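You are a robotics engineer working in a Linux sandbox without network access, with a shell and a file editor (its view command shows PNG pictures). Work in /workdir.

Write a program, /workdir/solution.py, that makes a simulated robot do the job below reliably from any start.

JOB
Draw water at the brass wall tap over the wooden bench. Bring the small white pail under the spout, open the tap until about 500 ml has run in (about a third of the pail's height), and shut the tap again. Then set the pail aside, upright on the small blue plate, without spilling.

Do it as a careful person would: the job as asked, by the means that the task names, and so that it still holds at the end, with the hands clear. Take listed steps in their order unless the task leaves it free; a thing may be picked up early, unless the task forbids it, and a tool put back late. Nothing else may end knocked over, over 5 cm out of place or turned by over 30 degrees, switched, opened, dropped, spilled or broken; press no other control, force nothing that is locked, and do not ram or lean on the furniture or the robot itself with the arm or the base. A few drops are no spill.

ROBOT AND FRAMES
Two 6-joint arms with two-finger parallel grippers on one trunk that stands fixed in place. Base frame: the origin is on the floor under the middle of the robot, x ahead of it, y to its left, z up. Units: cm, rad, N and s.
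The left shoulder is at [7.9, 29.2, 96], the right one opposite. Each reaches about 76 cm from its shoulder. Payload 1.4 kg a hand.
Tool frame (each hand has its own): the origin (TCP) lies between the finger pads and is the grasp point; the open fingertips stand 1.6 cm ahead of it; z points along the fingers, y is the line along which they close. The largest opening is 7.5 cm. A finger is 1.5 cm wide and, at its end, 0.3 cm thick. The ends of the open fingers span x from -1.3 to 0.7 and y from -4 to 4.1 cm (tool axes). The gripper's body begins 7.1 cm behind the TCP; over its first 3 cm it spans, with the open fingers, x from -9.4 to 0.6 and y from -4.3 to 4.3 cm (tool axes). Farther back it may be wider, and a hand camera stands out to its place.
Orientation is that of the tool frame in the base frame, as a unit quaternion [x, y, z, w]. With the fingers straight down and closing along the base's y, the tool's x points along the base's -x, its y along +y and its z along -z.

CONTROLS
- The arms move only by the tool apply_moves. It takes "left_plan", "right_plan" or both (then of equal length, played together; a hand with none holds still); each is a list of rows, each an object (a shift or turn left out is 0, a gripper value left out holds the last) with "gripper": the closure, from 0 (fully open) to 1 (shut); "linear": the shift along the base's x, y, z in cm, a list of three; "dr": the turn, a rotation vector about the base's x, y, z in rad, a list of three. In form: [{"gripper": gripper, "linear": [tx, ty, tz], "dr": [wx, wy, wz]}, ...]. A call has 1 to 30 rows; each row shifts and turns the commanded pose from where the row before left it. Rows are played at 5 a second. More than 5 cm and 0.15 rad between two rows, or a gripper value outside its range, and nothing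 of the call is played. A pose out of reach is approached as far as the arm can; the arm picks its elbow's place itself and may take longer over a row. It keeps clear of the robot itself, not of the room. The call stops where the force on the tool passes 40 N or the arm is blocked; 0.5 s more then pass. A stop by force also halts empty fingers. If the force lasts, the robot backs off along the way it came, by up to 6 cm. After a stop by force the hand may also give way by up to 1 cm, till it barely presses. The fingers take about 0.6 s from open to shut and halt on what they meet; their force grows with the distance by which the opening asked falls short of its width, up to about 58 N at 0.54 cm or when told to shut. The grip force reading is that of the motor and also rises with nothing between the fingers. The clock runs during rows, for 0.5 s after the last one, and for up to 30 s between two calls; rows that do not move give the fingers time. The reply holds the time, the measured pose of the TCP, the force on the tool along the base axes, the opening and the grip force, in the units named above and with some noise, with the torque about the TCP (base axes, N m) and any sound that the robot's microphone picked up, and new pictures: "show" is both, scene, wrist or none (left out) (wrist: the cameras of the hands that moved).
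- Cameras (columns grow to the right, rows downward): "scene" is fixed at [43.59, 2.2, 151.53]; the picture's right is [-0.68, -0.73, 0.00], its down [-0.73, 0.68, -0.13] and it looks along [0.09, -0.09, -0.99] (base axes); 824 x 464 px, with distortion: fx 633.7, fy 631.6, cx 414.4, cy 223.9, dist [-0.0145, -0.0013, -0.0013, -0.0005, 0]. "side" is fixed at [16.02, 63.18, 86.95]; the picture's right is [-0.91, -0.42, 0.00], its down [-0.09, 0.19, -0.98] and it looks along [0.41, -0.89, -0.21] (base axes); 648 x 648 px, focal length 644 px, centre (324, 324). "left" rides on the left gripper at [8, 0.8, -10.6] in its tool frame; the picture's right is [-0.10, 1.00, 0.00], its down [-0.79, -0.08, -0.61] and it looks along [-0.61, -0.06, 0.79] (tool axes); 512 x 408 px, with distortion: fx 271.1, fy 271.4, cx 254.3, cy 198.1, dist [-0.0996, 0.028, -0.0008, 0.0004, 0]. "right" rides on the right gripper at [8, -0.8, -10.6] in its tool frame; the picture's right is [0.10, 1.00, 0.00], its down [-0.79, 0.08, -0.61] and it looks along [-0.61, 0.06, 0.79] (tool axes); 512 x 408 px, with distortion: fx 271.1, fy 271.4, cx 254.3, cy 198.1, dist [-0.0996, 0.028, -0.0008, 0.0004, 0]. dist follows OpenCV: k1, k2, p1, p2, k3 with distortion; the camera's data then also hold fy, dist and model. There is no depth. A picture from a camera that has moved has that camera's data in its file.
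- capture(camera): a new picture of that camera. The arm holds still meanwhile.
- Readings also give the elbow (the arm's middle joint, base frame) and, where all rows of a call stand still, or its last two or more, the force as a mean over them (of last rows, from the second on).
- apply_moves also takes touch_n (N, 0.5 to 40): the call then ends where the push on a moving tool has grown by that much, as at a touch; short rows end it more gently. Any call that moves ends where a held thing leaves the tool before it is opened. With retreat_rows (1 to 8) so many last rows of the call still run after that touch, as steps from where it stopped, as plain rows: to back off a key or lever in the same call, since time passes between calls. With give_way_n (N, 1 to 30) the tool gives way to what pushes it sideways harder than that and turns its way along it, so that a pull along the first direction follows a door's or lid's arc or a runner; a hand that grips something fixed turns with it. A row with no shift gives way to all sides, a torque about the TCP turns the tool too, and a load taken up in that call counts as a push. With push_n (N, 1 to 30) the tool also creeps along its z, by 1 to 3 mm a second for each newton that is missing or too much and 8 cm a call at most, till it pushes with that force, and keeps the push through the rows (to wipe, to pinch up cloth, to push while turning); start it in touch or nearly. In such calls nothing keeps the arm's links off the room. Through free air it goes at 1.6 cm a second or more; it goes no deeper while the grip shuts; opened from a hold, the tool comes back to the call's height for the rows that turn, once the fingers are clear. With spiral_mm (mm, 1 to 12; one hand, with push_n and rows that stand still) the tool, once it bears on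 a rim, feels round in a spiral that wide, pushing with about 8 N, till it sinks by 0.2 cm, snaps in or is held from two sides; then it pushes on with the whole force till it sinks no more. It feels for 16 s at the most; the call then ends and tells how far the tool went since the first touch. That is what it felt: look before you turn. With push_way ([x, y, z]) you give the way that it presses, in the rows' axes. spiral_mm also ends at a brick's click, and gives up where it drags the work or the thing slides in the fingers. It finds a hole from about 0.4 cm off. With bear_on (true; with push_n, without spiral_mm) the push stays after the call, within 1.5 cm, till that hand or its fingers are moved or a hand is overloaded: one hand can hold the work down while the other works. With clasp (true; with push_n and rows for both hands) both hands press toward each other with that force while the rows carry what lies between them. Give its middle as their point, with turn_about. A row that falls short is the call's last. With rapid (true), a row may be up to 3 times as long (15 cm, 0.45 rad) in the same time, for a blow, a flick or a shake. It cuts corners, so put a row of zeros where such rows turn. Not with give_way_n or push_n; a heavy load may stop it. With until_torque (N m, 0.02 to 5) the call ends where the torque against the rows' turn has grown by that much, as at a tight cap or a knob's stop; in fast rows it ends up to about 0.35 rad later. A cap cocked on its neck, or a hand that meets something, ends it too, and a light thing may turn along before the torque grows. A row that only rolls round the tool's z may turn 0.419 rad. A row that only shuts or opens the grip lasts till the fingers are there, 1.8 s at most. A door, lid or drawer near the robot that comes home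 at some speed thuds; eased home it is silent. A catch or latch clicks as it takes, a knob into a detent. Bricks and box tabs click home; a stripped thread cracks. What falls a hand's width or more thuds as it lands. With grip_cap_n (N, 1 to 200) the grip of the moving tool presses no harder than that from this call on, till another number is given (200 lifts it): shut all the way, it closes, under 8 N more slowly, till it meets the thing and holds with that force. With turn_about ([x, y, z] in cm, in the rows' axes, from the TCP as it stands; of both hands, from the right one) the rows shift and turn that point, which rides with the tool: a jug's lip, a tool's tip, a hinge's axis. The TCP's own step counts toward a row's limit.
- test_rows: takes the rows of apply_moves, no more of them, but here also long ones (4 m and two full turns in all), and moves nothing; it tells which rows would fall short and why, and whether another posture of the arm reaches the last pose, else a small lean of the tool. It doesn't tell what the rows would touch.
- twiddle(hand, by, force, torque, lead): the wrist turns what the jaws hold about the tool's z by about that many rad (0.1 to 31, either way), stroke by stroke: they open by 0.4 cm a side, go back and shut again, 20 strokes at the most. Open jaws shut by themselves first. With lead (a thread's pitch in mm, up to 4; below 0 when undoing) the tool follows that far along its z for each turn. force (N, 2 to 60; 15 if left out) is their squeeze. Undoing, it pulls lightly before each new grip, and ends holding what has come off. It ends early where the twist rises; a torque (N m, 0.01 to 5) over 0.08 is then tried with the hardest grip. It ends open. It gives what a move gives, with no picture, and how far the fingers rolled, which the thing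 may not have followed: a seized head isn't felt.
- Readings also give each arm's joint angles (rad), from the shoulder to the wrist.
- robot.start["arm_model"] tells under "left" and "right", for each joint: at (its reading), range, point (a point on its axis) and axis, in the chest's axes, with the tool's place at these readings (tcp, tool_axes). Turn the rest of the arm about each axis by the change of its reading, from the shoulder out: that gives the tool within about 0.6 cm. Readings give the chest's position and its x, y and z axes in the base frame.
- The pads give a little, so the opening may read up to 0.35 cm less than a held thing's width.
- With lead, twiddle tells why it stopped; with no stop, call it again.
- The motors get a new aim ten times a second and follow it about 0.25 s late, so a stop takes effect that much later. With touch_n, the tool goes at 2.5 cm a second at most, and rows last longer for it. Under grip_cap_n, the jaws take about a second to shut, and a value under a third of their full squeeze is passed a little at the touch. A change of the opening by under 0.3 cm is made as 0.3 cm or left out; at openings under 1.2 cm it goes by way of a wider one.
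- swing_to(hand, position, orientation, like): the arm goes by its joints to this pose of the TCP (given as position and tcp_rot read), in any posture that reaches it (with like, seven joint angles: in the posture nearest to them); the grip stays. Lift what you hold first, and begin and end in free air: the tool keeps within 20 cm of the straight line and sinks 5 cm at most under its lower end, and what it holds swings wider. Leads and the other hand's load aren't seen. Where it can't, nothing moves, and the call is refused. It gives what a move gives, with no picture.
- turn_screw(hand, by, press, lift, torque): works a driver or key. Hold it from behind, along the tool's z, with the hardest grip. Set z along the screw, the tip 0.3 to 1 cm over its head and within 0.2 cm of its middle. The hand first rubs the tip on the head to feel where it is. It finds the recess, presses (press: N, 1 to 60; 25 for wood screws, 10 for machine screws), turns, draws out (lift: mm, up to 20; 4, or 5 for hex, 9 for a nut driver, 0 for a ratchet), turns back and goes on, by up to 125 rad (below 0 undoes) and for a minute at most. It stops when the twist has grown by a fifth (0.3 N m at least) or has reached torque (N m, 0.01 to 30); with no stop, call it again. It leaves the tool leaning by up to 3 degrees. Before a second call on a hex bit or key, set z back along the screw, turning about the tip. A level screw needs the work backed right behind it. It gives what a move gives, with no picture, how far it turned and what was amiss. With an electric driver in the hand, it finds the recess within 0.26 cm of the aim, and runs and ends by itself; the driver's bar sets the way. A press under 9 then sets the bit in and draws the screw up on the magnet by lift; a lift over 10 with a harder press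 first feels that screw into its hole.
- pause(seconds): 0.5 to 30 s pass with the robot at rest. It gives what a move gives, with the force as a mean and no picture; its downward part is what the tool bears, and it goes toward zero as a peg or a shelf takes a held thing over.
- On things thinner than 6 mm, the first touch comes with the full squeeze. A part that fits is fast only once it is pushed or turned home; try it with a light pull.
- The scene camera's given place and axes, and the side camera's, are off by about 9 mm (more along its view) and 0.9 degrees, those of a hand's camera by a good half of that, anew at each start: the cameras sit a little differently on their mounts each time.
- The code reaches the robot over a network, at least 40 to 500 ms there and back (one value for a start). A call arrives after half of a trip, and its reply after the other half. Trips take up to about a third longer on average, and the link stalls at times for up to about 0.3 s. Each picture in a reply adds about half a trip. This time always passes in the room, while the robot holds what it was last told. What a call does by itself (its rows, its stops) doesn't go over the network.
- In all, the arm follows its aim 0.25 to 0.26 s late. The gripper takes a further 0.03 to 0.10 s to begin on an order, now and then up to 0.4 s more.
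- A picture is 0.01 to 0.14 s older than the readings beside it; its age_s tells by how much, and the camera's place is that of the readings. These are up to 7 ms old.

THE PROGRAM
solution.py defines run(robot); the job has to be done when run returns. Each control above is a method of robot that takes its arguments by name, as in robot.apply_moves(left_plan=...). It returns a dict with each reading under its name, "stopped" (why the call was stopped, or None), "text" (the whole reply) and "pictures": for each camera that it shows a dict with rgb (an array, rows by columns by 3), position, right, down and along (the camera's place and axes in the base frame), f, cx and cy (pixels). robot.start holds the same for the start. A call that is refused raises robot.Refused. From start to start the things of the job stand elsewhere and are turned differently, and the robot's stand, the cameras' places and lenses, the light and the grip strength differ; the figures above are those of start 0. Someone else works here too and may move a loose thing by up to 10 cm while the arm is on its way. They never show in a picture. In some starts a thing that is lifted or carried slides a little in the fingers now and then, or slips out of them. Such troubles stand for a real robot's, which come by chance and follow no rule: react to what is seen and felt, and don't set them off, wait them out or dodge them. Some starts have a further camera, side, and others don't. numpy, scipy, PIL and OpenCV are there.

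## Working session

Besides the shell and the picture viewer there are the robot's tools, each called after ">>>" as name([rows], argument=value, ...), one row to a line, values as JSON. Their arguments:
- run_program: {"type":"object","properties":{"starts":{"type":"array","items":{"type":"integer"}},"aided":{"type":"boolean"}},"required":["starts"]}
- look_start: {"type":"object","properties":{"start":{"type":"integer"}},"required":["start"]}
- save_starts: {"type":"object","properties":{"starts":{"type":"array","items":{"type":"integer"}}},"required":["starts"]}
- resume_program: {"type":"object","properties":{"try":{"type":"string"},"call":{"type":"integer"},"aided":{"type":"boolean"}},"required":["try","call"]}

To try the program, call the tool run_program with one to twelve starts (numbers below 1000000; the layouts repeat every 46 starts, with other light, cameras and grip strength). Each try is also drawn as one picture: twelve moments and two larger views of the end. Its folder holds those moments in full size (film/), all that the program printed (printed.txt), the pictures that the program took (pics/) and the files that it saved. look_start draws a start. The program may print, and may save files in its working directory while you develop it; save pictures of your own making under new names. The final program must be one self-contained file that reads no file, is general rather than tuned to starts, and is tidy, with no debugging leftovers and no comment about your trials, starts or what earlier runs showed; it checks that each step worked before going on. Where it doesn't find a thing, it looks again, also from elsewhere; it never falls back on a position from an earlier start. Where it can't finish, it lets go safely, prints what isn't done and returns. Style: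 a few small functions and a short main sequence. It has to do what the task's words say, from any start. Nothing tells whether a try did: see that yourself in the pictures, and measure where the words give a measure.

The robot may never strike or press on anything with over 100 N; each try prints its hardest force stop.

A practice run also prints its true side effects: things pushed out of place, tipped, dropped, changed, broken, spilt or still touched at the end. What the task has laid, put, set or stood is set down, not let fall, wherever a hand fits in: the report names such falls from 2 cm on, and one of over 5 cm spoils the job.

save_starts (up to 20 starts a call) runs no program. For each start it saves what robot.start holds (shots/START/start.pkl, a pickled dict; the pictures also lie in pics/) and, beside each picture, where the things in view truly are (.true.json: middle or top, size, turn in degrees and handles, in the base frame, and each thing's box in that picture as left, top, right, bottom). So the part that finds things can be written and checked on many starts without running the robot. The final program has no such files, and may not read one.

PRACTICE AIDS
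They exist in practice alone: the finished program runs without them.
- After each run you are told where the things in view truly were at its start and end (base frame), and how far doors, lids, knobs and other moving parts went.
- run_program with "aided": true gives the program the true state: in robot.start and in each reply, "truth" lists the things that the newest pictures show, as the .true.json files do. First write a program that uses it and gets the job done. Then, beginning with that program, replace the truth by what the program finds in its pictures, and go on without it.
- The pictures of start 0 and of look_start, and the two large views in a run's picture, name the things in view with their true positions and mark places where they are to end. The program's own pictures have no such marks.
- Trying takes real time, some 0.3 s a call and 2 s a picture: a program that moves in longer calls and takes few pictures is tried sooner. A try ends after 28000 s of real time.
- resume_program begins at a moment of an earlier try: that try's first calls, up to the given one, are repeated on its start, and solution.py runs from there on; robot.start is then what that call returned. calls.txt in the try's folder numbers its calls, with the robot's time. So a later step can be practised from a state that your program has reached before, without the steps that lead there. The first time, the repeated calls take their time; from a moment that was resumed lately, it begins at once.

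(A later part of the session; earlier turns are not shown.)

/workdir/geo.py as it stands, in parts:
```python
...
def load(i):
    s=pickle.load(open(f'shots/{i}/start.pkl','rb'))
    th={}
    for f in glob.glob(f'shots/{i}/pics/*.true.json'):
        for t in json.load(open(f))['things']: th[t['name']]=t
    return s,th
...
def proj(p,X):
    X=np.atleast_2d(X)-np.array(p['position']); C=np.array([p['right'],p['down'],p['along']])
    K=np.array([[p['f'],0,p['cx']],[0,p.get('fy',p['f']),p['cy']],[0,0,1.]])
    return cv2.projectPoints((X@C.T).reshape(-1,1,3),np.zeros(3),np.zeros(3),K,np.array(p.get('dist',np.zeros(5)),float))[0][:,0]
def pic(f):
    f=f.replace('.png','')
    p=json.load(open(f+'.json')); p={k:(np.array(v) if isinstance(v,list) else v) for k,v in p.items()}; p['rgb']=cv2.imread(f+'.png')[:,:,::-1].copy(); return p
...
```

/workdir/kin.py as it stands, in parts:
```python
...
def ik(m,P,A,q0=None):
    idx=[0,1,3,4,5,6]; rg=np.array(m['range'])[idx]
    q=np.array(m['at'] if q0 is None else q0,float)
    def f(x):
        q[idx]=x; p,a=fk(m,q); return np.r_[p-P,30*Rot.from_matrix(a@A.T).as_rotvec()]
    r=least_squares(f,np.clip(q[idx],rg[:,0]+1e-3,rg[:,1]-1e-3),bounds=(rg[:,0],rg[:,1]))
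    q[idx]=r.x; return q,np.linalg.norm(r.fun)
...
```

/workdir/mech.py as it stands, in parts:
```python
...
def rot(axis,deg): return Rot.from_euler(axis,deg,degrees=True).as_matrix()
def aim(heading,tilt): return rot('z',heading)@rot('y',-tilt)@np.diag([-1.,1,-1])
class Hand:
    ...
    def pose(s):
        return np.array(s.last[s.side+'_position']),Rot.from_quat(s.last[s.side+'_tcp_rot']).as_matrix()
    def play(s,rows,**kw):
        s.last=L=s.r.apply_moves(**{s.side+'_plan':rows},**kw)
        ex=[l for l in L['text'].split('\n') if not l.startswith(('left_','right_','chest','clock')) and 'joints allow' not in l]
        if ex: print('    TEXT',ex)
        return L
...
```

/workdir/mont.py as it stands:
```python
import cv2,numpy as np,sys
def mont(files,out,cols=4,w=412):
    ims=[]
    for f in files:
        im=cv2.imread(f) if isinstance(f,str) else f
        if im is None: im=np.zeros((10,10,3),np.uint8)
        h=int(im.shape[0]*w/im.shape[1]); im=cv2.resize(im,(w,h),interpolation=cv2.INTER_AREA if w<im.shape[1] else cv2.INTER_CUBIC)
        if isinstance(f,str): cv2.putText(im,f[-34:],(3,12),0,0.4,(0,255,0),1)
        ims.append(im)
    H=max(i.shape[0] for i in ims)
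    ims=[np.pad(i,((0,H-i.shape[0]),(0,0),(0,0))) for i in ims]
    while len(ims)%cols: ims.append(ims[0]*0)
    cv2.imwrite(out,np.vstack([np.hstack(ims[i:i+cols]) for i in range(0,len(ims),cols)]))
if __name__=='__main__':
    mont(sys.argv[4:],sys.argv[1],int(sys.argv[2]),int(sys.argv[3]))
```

```bash
cd /workdir; p=runs/008_start4/pics; ls $p/*.png | xargs -n1 basename | tr '\n' ' '; grep -n "6[0-9]\.[0-9] s" runs/008_start4/calls.txt; grep LOOK runs/008_start4/printed.txt | awk '{print $2,$3}' > /tmp/l.txt; ls $p/*.png | grep -v 000_ | xargs -n1 basename | paste - /tmp/l.txt | tr '\n' ';'
```

```text
000_left.png 000_right.png 000_scene.png 000_side.png 003_right.png 006_right.png 009_right.png 013_right.png 016_right.png 019_right.png 022_right.png 025_right.png 027_right.png 033_right.png 037_left.png 040_left.png 044_left.png 046_left.png 047_right.png 052_right.png 056_left.png 058_right.png 061_right.png 063_right.png 069_right.png 070_left.png 071_side.png 075_right.png 080_right.png 083_right.png 085_right.png 088_right.png 092_right.png 093_side.png 097_right.png 099_right.png 100_left.png 104_right.png 107_right.png 109_right.png 112_right.png 114_right.png 118_right.png 119_side.png 122_right.png 125_right.png 126_left.png 133_right.png 139_right.png 142_right.png 149_right.png 150_left.png 152_right.png 157_right.png 158_left.png 48:48 60.2 s apply_moves
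49:49 60.4 s capture
50:50 62.8 s apply_moves
51:51 63.0 s capture
52:52 65.8 s apply_moves
53:53 66.0 s capture
54:54 68.3 s apply_moves
003_right.png	right survey;006_right.png	right survey2;009_right.png	right pre1;013_right.png	right pre2;016_right.png	right pre3;019_right.png	right gripped;022_right.png	right lifted;025_right.png	right carried;027_right.png	right down;033_right.png	right aside;037_left.png	left pre1;040_left.png	left pre2;044_left.png	left pre3;046_left.png	left gripped;047_right.png	right Lgripped;052_right.png	right lifted;056_left.png	left before;058_right.png	right before;061_right.png	right leaned;063_right.png	right passed;069_right.png	right under;070_left.png	left under;071_side.png	side ([61.2,;075_right.png	right tap1;080_right.png	right tap2;083_right.png	right tap3;085_right.png	right tap4;088_right.png	right open;092_right.png	right shut;093_side.png	side ([61.2,;097_right.png	right tap5;099_right.png	right level;100_left.png	left level;104_right.png	right tap1;107_right.png	right tap2;109_right.png	right tap3;112_right.png	right tap4;114_right.png	right open;118_right.png	right shut;119_side.png	side ([61.2,;122_right.png	right tap5;125_right.png	right level;126_left.png	left level;133_right.png	right leaned;139_right.png	right out;142_right.png	right out2;149_right.png	right over;150_left.png	left over;152_right.png	right down;157_right.png	right end;158_left.png	left end;
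```

```bash
cd /workdir; p=runs/008_start4/pics; python3 mont.py v/a.png 4 400 $(for n in 058_right 061_right 063_right 069_right 080_right 083_right 085_right 088_right 099_right 125_right 126_left 149_right 150_left 157_right 071_side 093_side; do echo $p/$n.png; done)
cat mech.py | sed '/^def run/,$d' > solution.py; cat >> solution.py <<'E'
def run(robot):
    L=Hand(robot,'left')
    r=robot.pause(seconds=.5); L.last=r
    def st(r): print(r['clock'],r['left_position'],r['left_joint angles'],r['left_ft_force'])
    st(r)
    P=np.array([62.66,9.08,60.2]);p,a=L.pose()
    print(robot.test_rows(left_plan=[dict(linear=((P-p)/8).tolist())]*8)['text'])
    r=L.play([dict(linear=((P-p)/8).tolist())]*8); st(r)
    for i in range(6): st(robot.pause(seconds=.5))
    for i in range(8): st(L.play([dict(linear=(-(P-p)/8).tolist())]))
    for i in range(8): st(L.play([dict(linear=((P-p)/8).tolist())]))
    for i in range(3): st(robot.pause(seconds=.5))
E
```

```text
(no output)
```

View /workdir/v/a.png

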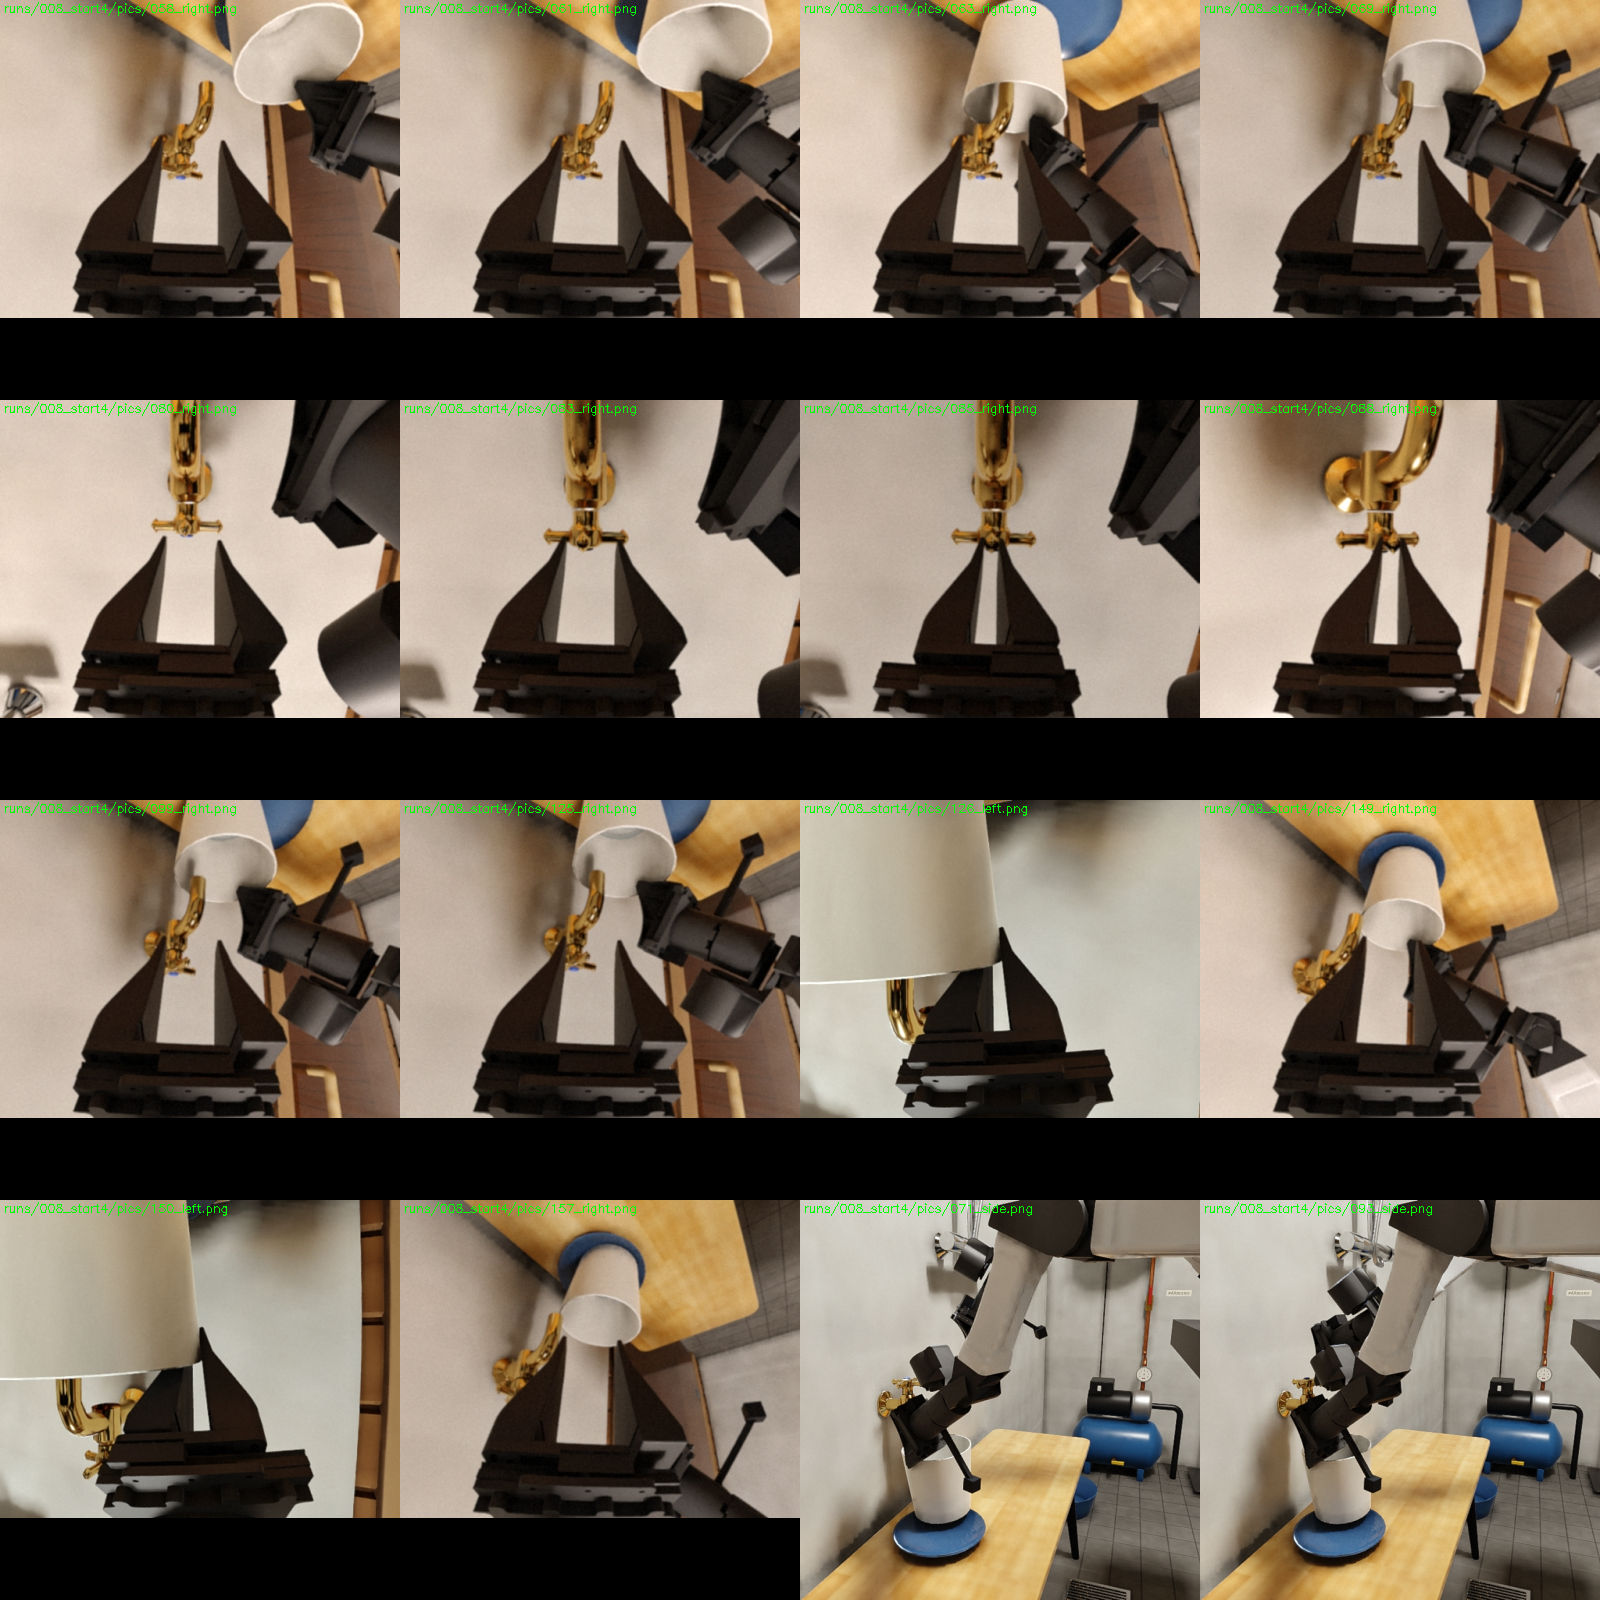

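>>> resume_program(try="runs/008_start4", call=51, aided=true)

```text
start 4: the program ran to its end; ended at 93 s after 28 calls; force stops 0; side effects: small berry pail is still touched; picture: runs/009_start4/film.png
truly, at the start (base frame, cm): small berry pail middle [58.1, -20.8, 52.0], turned -117.0 degrees; side plate middle [58.5, 7.9, 46.2], turned -180.0 degrees; shower flow control middle [68.9, -22.5, 104.0], turned to 0.0 degrees (shut 0.0, open 90.0); tap head middle [69.1, 0.0, 73.5], turned to 0.0 degrees (shut 0.0, open 85.0)
truly, at the end (base frame, cm): small berry pail middle [58.1, 2.9, 55.2], turned -73.0 degrees; side plate middle [58.4, 7.9, 46.2], turned -179.0 degrees; tap head middle [69.1, 0.0, 73.5], turned to 0.0 degrees (shut 0.0, open 85.0); dining bench middle [54.0, -9.5, 22.5], turned -90.0 degrees; shower flow control middle [68.9, -22.5, 104.0], turned to 0.0 degrees (shut 0.0, open 90.0)
truly, parts that move: shower flow control turns from 0 (shut) to 90 (open) degrees: 0 at the start, 0 to 0 on the way, 0 at the end; tap head turns from 0 (shut) to 85 (open) degrees: 0 at the start, 0 to 0 on the way, 0 at the end
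64.3 [54.81, 11.23, 60.14] [0.351, 1.316, 0.0, 1.408, -0.154, 1.559, 0.157] [-1.3, 0.6, -1.9]
every row is in reach
66.8 [63.15, 8.69, 61.02] [0.34, 1.682, 0.0, 0.517, 0.367, 1.548, 0.143] [3.0, -0.8, -1.0]
68.1 [62.32, 9.0, 59.43] [0.34, 1.71, 0.0, 0.517, 0.361, 1.548, 0.143] [11.6, -4.8, -7.2]
69.3 [62.11, 9.08, 59.18] [0.34, 1.71, 0.0, 0.525, 0.361, 1.548, 0.143] [10.8, -4.0, -8.1]
70.5 [62.12, 9.08, 59.19] [0.34, 1.71, 0.0, 0.525, 0.361, 1.548, 0.143] [10.5, -4.6, -8.0]
71.7 [62.12, 9.09, 59.2] [0.34, 1.709, 0.0, 0.525, 0.361, 1.548, 0.143] [9.6, -3.1, -7.6]
72.9 [62.13, 9.09, 59.21] [0.34, 1.709, 0.0, 0.525, 0.361, 1.548, 0.143] [10.1, -4.1, -7.5]
74.1 [62.13, 9.1, 59.22] [0.34, 1.709, 0.0, 0.525, 0.361, 1.548, 0.143] [10.5, -3.4, -6.7]
75.0 [62.21, 9.15, 60.68] [0.34, 1.587, 0.0, 0.74, 0.23, 1.553, 0.143] [0.2, 0.3, -2.6]
75.9 [62.38, 9.07, 61.69] [0.339, 1.518, 0.0, 0.869, 0.124, 1.552, 0.154] [-0.7, 0.7, 0.5]
77.0 [59.45, 10.16, 59.63] [0.337, 1.491, 0.0, 0.998, 0.094, 1.55, 0.154] [0.6, 0.5, -4.2]
78.0 [59.03, 10.22, 60.13] [0.34, 1.45, 0.0, 1.072, 0.051, 1.552, 0.152] [9.2, -3.1, -6.5]
78.9 [58.05, 10.55, 60.01] [0.34, 1.419, 0.0, 1.15, 0.007, 1.552, 0.152] [4.9, -2.0, -5.4]
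79.8 [57.2, 10.85, 60.0] [0.34, 1.389, 0.0, 1.225, -0.038, 1.55, 0.152] [7.6, -3.1, -6.2]
80.7 [56.16, 11.18, 60.06] [0.34, 1.354, 0.0, 1.311, -0.089, 1.552, 0.152] [9.4, -2.7, -8.1]
81.6 [55.14, 11.47, 60.03] [0.342, 1.326, 0.0, 1.384, -0.134, 1.552, 0.152] [6.4, -2.0, -5.7]
82.5 [56.47, 10.98, 60.86] [0.342, 1.332, 0.0, 1.33, -0.106, 1.552, 0.152] [-2.7, 1.2, 0.8]
83.5 [58.04, 10.39, 61.62] [0.342, 1.351, 0.0, 1.248, -0.063, 1.552, 0.152] [-5.9, 2.2, 1.7]
84.4 [58.68, 10.19, 61.33] [0.342, 1.388, 0.0, 1.173, -0.014, 1.552, 0.152] [-3.5, 2.0, 1.2]
85.3 [59.03, 10.08, 60.96] [0.342, 1.421, 0.0, 1.1, 0.045, 1.552, 0.152] [-7.4, 3.2, 3.0]
86.2 [59.23, 10.03, 60.26] [0.342, 1.475, 0.0, 0.995, 0.133, 1.55, 0.147] [-12.5, 5.4, 4.5]
87.1 [59.75, 9.91, 59.95] [0.34, 1.525, 0.0, 0.888, 0.208, 1.548, 0.143] [-7.3, 2.2, 1.9]
88.0 [60.32, 9.81, 59.5] [0.339, 1.593, 0.0, 0.749, 0.295, 1.55, 0.141] [-2.0, 0.0, -1.2]
89.0 [62.46, 9.09, 60.14] [0.339, 1.679, 0.0, 0.553, 0.356, 1.55, 0.141] [6.6, -2.5, -4.2]
90.2 [62.09, 9.22, 59.23] [0.339, 1.696, 0.0, 0.55, 0.349, 1.55, 0.141] [12.2, -5.1, -9.4]
91.4 [62.09, 9.22, 59.24] [0.339, 1.696, 0.0, 0.55, 0.349, 1.55, 0.141] [12.2, -4.1, -8.2]
92.6 [62.09, 9.22, 59.25] [0.339, 1.696, 0.0, 0.55, 0.349, 1.55, 0.141] [11.6, -3.9, -7.7]
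```

```bash
cd /workdir; cat > t.py <<'E'
from geo import *
from mont import mont
from scipy.spatial.transform import Rotation as Rot
import os
ims=[]
for i in [0,1,2,3,4,5,7,13,16,19,22,25]:
  s,th=load(i)
  for side in ('left','right'):
    p=s['pictures'][side]; P=np.array(s[side+'_position']); A=Rot.from_quat(s[side+'_tcp_rot']).as_matrix()
    if i<5: print(i,side,np.round(A.T@(p['position']-P),2),p['f'],p['cx'],p['cy'],p['dist'])
    im=cv2.resize(p['rgb'][:,:,::-1],None,fx=4,fy=4,interpolation=cv2.INTER_CUBIC)
    w=s[side+'_grip_width']/2; cr=[]
    for sg in(-1,1):
        uv=proj(p,P+np.array([[.7,sg*w,1.6],[.7,sg*(w+.3),1.6],[-1.3,sg*w,1.6],[.7,sg*w,0],[.7,sg*w,-2],[.7,sg*w,-4]])@A.T)
        for u,v in uv: cv2.circle(im,(int(u*4+1.5),int(v*4+1.5)),3,(0,0,255),-1)
        u,v=(uv[0]*4).astype(int); cr.append(im[v-80:v+220,u-100:u+100])
    ims.append(np.hstack(cr))
mont(ims,'v/a.png',6,270)
E
python3 t.py
```

```text
0 left [  7.93   0.72 -10.62] 271.1 254.3 198.1 [-0.0996  0.028  -0.0008  0.0004  0.    ]
0 right [  7.95  -0.72 -10.57] 271.1 254.3 198.1 [-0.0996  0.028  -0.0008  0.0004  0.    ]
1 left [  7.94   0.82 -10.64] 271.1 254.3 198.1 [-0.0996  0.028  -0.0008  0.0004  0.    ]
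1 right [  7.98  -0.79 -10.61] 271.1 254.3 198.1 [-0.0996  0.028  -0.0008  0.0004  0.    ]
2 left [  7.87   0.71 -10.6 ] 271.1 254.3 198.1 [-0.0996  0.028  -0.0008  0.0004  0.    ]
2 right [  7.94  -0.73 -10.59] 271.1 254.3 198.1 [-0.0996  0.028  -0.0008  0.0004  0.    ]
3 left [  7.91   0.87 -10.62] 271.1 254.3 198.1 [-0.0996  0.028  -0.0008  0.0004  0.    ]
3 right [  8.01  -0.83 -10.57] 271.1 254.3 198.1 [-0.0996  0.028  -0.0008  0.0004  0.    ]
4 left [  7.88   0.77 -10.63] 271.1 254.3 198.1 [-0.0996  0.028  -0.0008  0.0004  0.    ]
4 right [  8.01  -0.8  -10.6 ] 271.1 254.3 198.1 [-0.0996  0.028  -0.0008  0.0004  0.    ]
```

View /workdir/v/a.png

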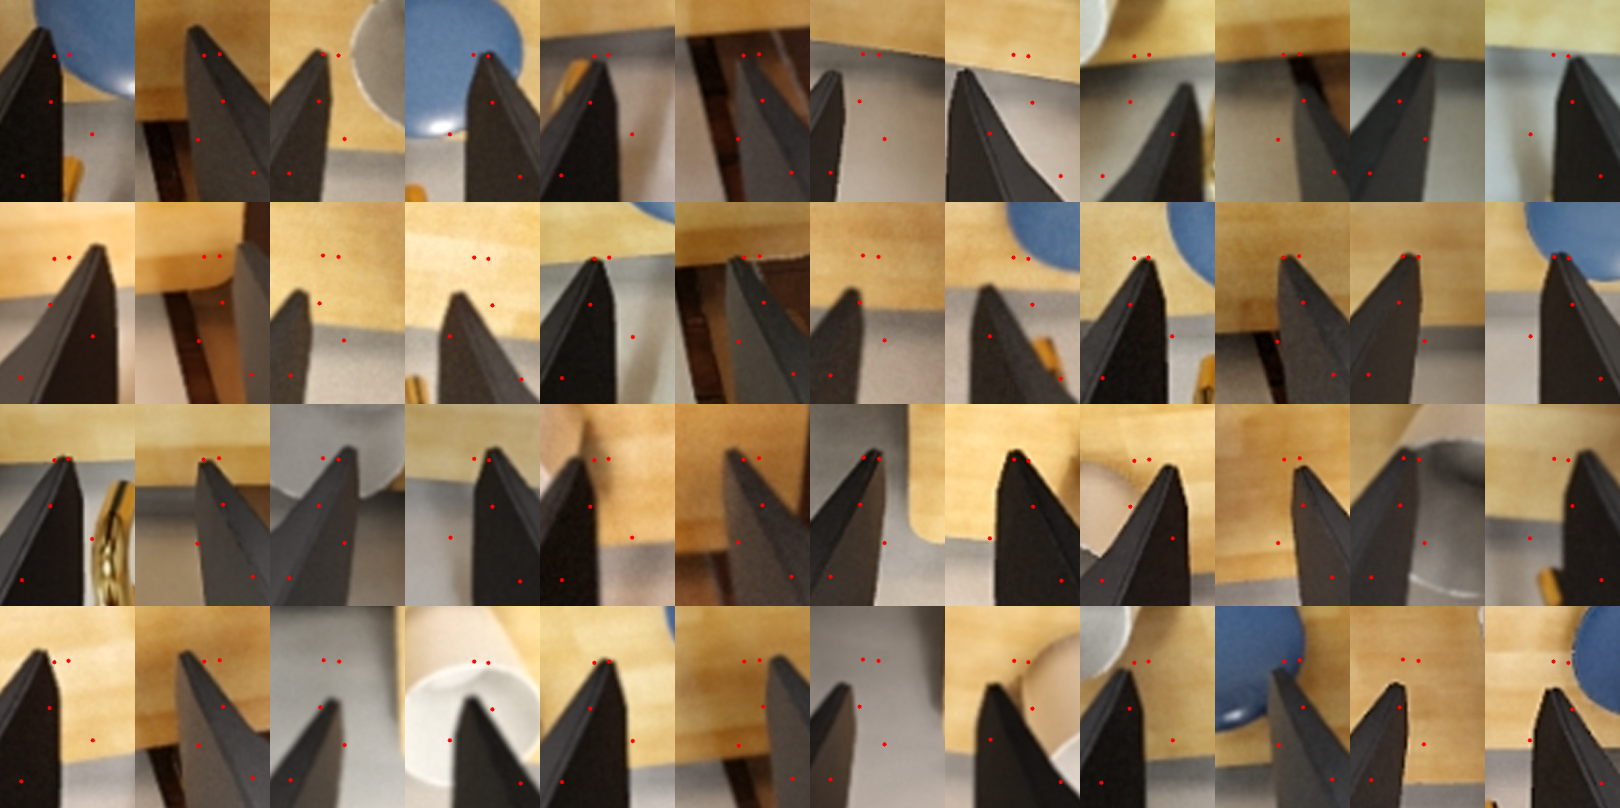

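```bash
cd /workdir; cat > t.py <<'E'
from geo import *
from mont import mont
fs=['runs/008_start4/pics/006_right','runs/008_start4/pics/125_right','runs/008_start4/pics/080_right','runs/007_start1/pics/068_right','runs/008_start4/pics/013_right','runs/008_start4/pics/040_left']
ims=[]
for f in fs:
    im=pic(f)['rgb'].astype(np.float32); im=cv2.GaussianBlur(im,(0,0),.7); l=np.log(im+20)
    w=(l[...,0]+l[...,1])/2-l[...,2]
    ims+= [im[:,:,::-1].astype(np.uint8),cv2.applyColorMap(np.clip((w+.5)*140,0,255).astype(np.uint8),cv2.COLORMAP_TURBO)]
mont(ims,'v/a.png',4,420)
E
python3 t.py
```

```text
(no output)
```

View /workdir/v/a.png

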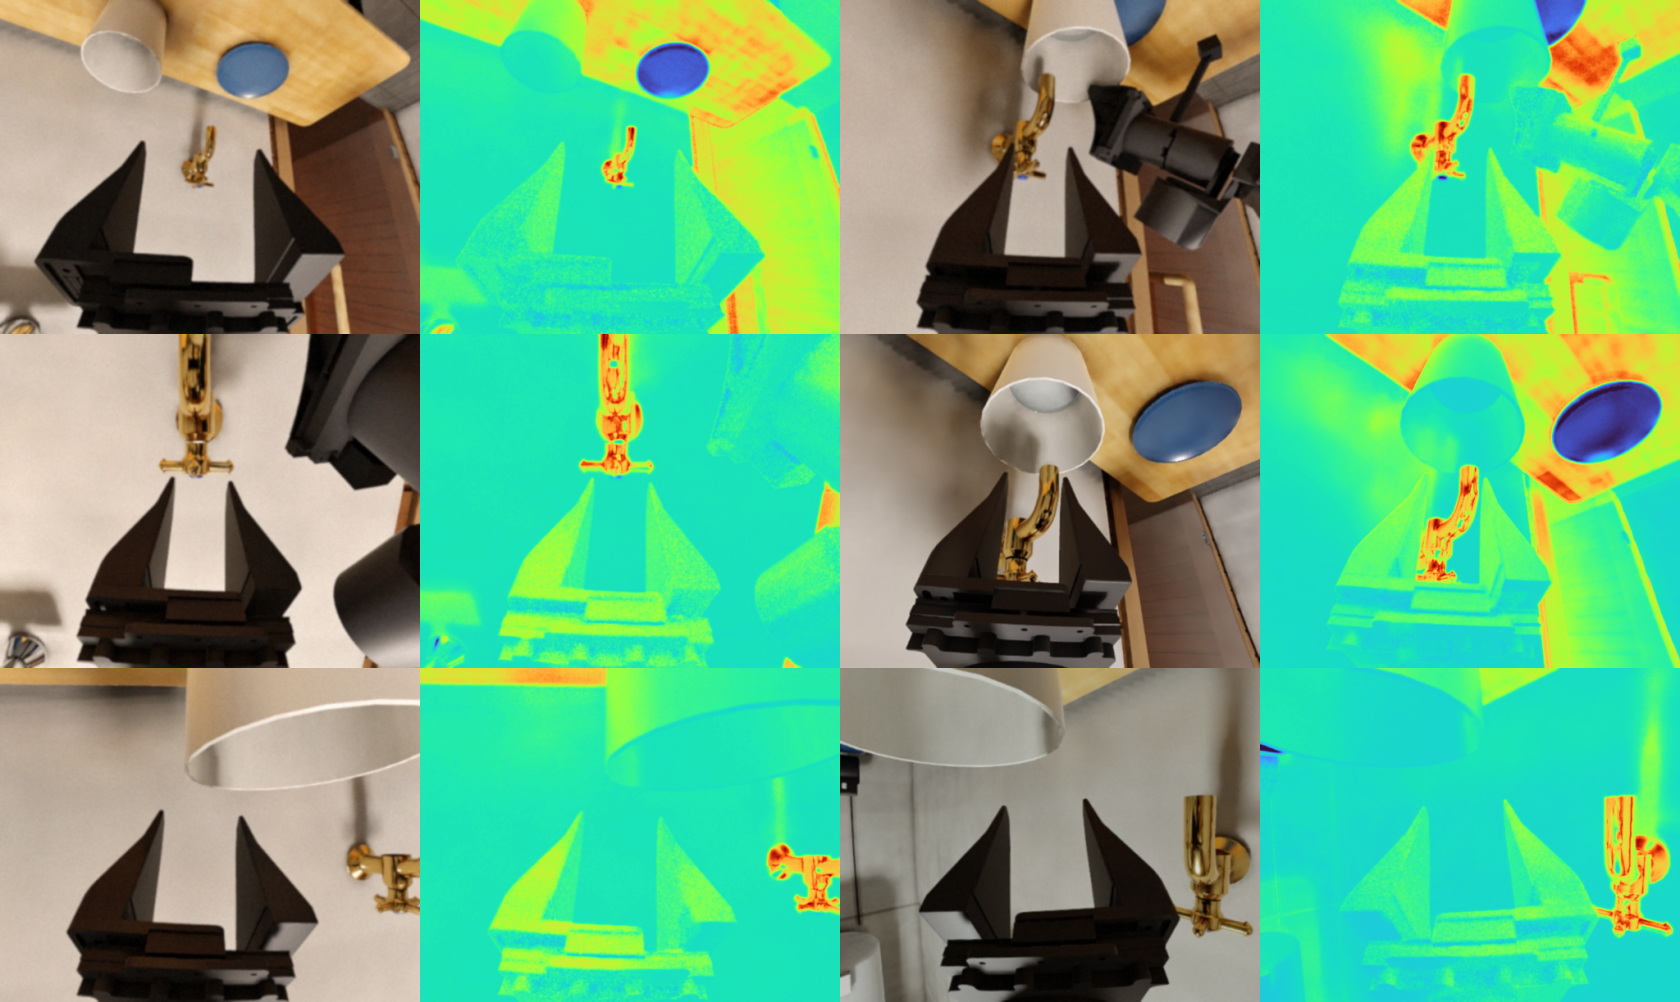

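```bash
cd /workdir; cat > t.py <<'E'
from kin import *
from mech import rot,aim
s=pickle.load(open('shots/0/start.pkl','rb')); M=s['arm_model']
sh=np.array([6,30.])
for off in (0,-30,-50):
  print('heading offset',off,' (elbow, wristpitch, shoulder)')
  for d in (26,30,34,38,42,46,50,54,58,62,65):
    o=f'{d}: '
    for tilt in (20,30,40,50,60,70):
        b=-30; c=np.r_[sh+ (d+2)*rot('z',b)[:2,0],61]
        F=rot('z',b+off); P=c+F@[0.8,6.5,-3]; A=F@rot('x',-5.7)@aim(0,tilt)
        q,e=ik(M['left'],P,A,[.5,1,0,1.8,-.5,1.57,0]); o+=f' | t{tilt}: '+(f'{q[3]:.2f} {q[4]:5.2f} {q[1]:.2f}' if e<.05 else f'X{e:4.1f}          ')
    print(o)
E
python3 t.py
```

```text
heading offset 0  (elbow, wristpitch, shoulder)
26:  | t20: 2.24 -0.54 1.13 | t30: 2.37 -0.89 1.18 | t40: 2.44 -1.25 1.30 | t50: X 0.8           | t60: X 4.6           | t70: X 8.2          
30:  | t20: 2.08 -0.40 1.14 | t30: 2.22 -0.74 1.17 | t40: 2.32 -1.10 1.26 | t50: 2.36 -1.45 1.40 | t60: X 3.0           | t70: X 7.0          
34:  | t20: 1.90 -0.26 1.18 | t30: 2.07 -0.60 1.18 | t40: 2.18 -0.95 1.24 | t50: 2.24 -1.29 1.36 | t60: X 1.1           | t70: X 5.3          
38:  | t20: 1.71 -0.12 1.23 | t30: 1.89 -0.46 1.21 | t40: 2.02 -0.80 1.25 | t50: 2.10 -1.14 1.34 | t60: 2.11 -1.47 1.47 | t70: X 3.2          
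42:  | t20: 1.48  0.03 1.31 | t30: 1.69 -0.32 1.26 | t40: 1.85 -0.66 1.28 | t50: 1.94 -1.00 1.34 | t60: 1.97 -1.31 1.45 | t70: X 1.0          
46:  | t20: 1.21  0.20 1.41 | t30: 1.47 -0.17 1.34 | t40: 1.65 -0.51 1.33 | t50: 1.76 -0.85 1.37 | t60: 1.81 -1.16 1.46 | t70: 1.79 -1.45 1.59
50:  | t20: 0.82  0.42 1.58 | t30: 1.19  0.00 1.44 | t40: 1.42 -0.36 1.40 | t50: 1.56 -0.70 1.42 | t60: 1.63 -1.01 1.49 | t70: 1.62 -1.29 1.60
54:  | t20: X 1.3           | t30: 0.80  0.23 1.61 | t40: 1.13 -0.18 1.50 | t50: 1.32 -0.53 1.49 | t60: 1.41 -0.85 1.54 | t70: 1.42 -1.13 1.64
58:  | t20: X 4.4           | t30: X 1.5           | t40: 0.70  0.07 1.69 | t50: 1.01 -0.34 1.61 | t60: 1.14 -0.67 1.63 | t70: 1.17 -0.95 1.71
62:  | t20: X 7.5           | t30: X 4.7           | t40: X 2.1           | t50: 0.35  0.03 1.90 | t60: 0.75 -0.43 1.78 | t70: 0.82 -0.73 1.83
65:  | t20: X 9.9           | t30: X 7.1           | t40: X 4.6           | t50: X 2.5           | t60: X 1.0           | t70: X 0.4          
heading offset -30  (elbow, wristpitch, shoulder)
26:  | t20: 2.05 -0.24 1.14 | t30: 2.16 -0.48 1.15 | t40: 2.23 -0.72 1.21 | t50: 2.27 -0.96 1.30 | t60: 2.26 -1.22 1.42 | t70: 2.21 -1.50 1.58
30:  | t20: 1.87 -0.11 1.18 | t30: 1.99 -0.35 1.17 | t40: 2.09 -0.61 1.21 | t50: 2.14 -0.87 1.29 | t60: 2.15 -1.14 1.40 | t70: 2.10 -1.45 1.55
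34:  | t20: 1.66  0.03 1.24 | t30: 1.81 -0.23 1.22 | t40: 1.92 -0.49 1.24 | t50: 1.99 -0.76 1.30 | t60: 2.01 -1.05 1.40 | t70: 1.98 -1.36 1.54
38:  | t20: 1.43  0.18 1.32 | t30: 1.61 -0.09 1.28 | t40: 1.74 -0.36 1.28 | t50: 1.83 -0.64 1.32 | t60: 1.86 -0.94 1.41 | t70: 1.84 -1.25 1.54
42:  | t20: 1.14  0.35 1.43 | t30: 1.37  0.06 1.36 | t40: 1.53 -0.23 1.34 | t50: 1.64 -0.51 1.37 | t60: 1.69 -0.81 1.44 | t70: 1.68 -1.13 1.55
46:  | t20: 0.70  0.60 1.62 | t30: 1.06  0.24 1.48 | t40: 1.27 -0.07 1.43 | t50: 1.41 -0.37 1.44 | t60: 1.49 -0.68 1.49 | t70: 1.49 -1.00 1.59
50:  | t20: X 1.9           | t30: 0.53  0.53 1.72 | t40: 0.94  0.12 1.57 | t50: 1.14 -0.21 1.54 | t60: 1.25 -0.53 1.57 | t70: 1.26 -0.85 1.65
54:  | t20: X 5.0           | t30: X 2.6           | t40: X 0.5           | t50: 0.73  0.02 1.70 | t60: 0.92 -0.34 1.69 | t70: 0.97 -0.66 1.76
58:  | t20: X 8.1           | t30: X 5.7           | t40: X 3.6           | t50: X 1.8           | t60: X 0.5           | t70: 0.27 -0.27 2.06
62:  | t20: X11.2           | t30: X 8.9           | t40: X 6.8           | t50: X 5.0           | t60: X 3.8           | t70: X 3.2          
65:  | t20: X13.6           | t30: X11.3           | t40: X 9.2           | t50: X 7.5           | t60: X 6.3           | t70: X 5.7          
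heading offset -50  (elbow, wristpitch, shoulder)
26:  | t20: 1.92 -0.04 1.16 | t30: 2.00 -0.18 1.16 | t40: 2.05 -0.31 1.19 | t50: 2.06 -0.41 1.25 | t60: 2.05 -0.51 1.33 | t70: 2.01 -0.62 1.42
30:  | t20: 1.73  0.10 1.21 | t30: 1.82 -0.06 1.21 | t40: 1.88 -0.20 1.23 | t50: 1.91 -0.34 1.27 | t60: 1.91 -0.48 1.34 | t70: 1.90 -0.66 1.44
34:  | t20: 1.50  0.24 1.29 | t30: 1.61  0.07 1.27 | t40: 1.69 -0.09 1.27 | t50: 1.74 -0.24 1.31 | t60: 1.76 -0.42 1.37 | t70: 1.75 -0.65 1.46
38:  | t20: 1.23  0.41 1.39 | t30: 1.37  0.22 1.35 | t40: 1.48  0.04 1.34 | t50: 1.54 -0.13 1.37 | t60: 1.58 -0.33 1.42 | t70: 1.59 -0.60 1.50
42:  | t20: 0.86  0.62 1.55 | t30: 1.07  0.39 1.47 | t40: 1.21  0.19 1.44 | t50: 1.31 -0.00 1.45 | t60: 1.36 -0.22 1.49 | t70: 1.39 -0.51 1.56
46:  | t20: X 1.1           | t30: 0.56  0.67 1.70 | t40: 0.85  0.40 1.59 | t50: 1.00  0.16 1.57 | t60: 1.09 -0.08 1.59 | t70: 1.14 -0.39 1.65
50:  | t20: X 4.1           | t30: X 2.5           | t40: X 1.0           | t50: 0.38  0.49 1.84 | t60: 0.67  0.14 1.76 | t70: 0.77 -0.20 1.79
54:  | t20: X 7.1           | t30: X 5.5           | t40: X 4.0           | t50: X 2.8           | t60: X 1.9           | t70: X 1.4          
58:  | t20: X10.2           | t30: X 8.5           | t40: X 7.1           | t50: X 5.8           | t60: X 4.9           | t70: X 4.4          
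62:  | t20: X13.3           | t30: X11.7           | t40: X10.2           | t50: X 8.9           | t60: X 8.0           | t70: X 7.5          
65:  | t20: X15.7           | t30: X14.0           | t40: X12.6           | t50: X11.3           | t60: X10.4           | t70: X 9.9          
```

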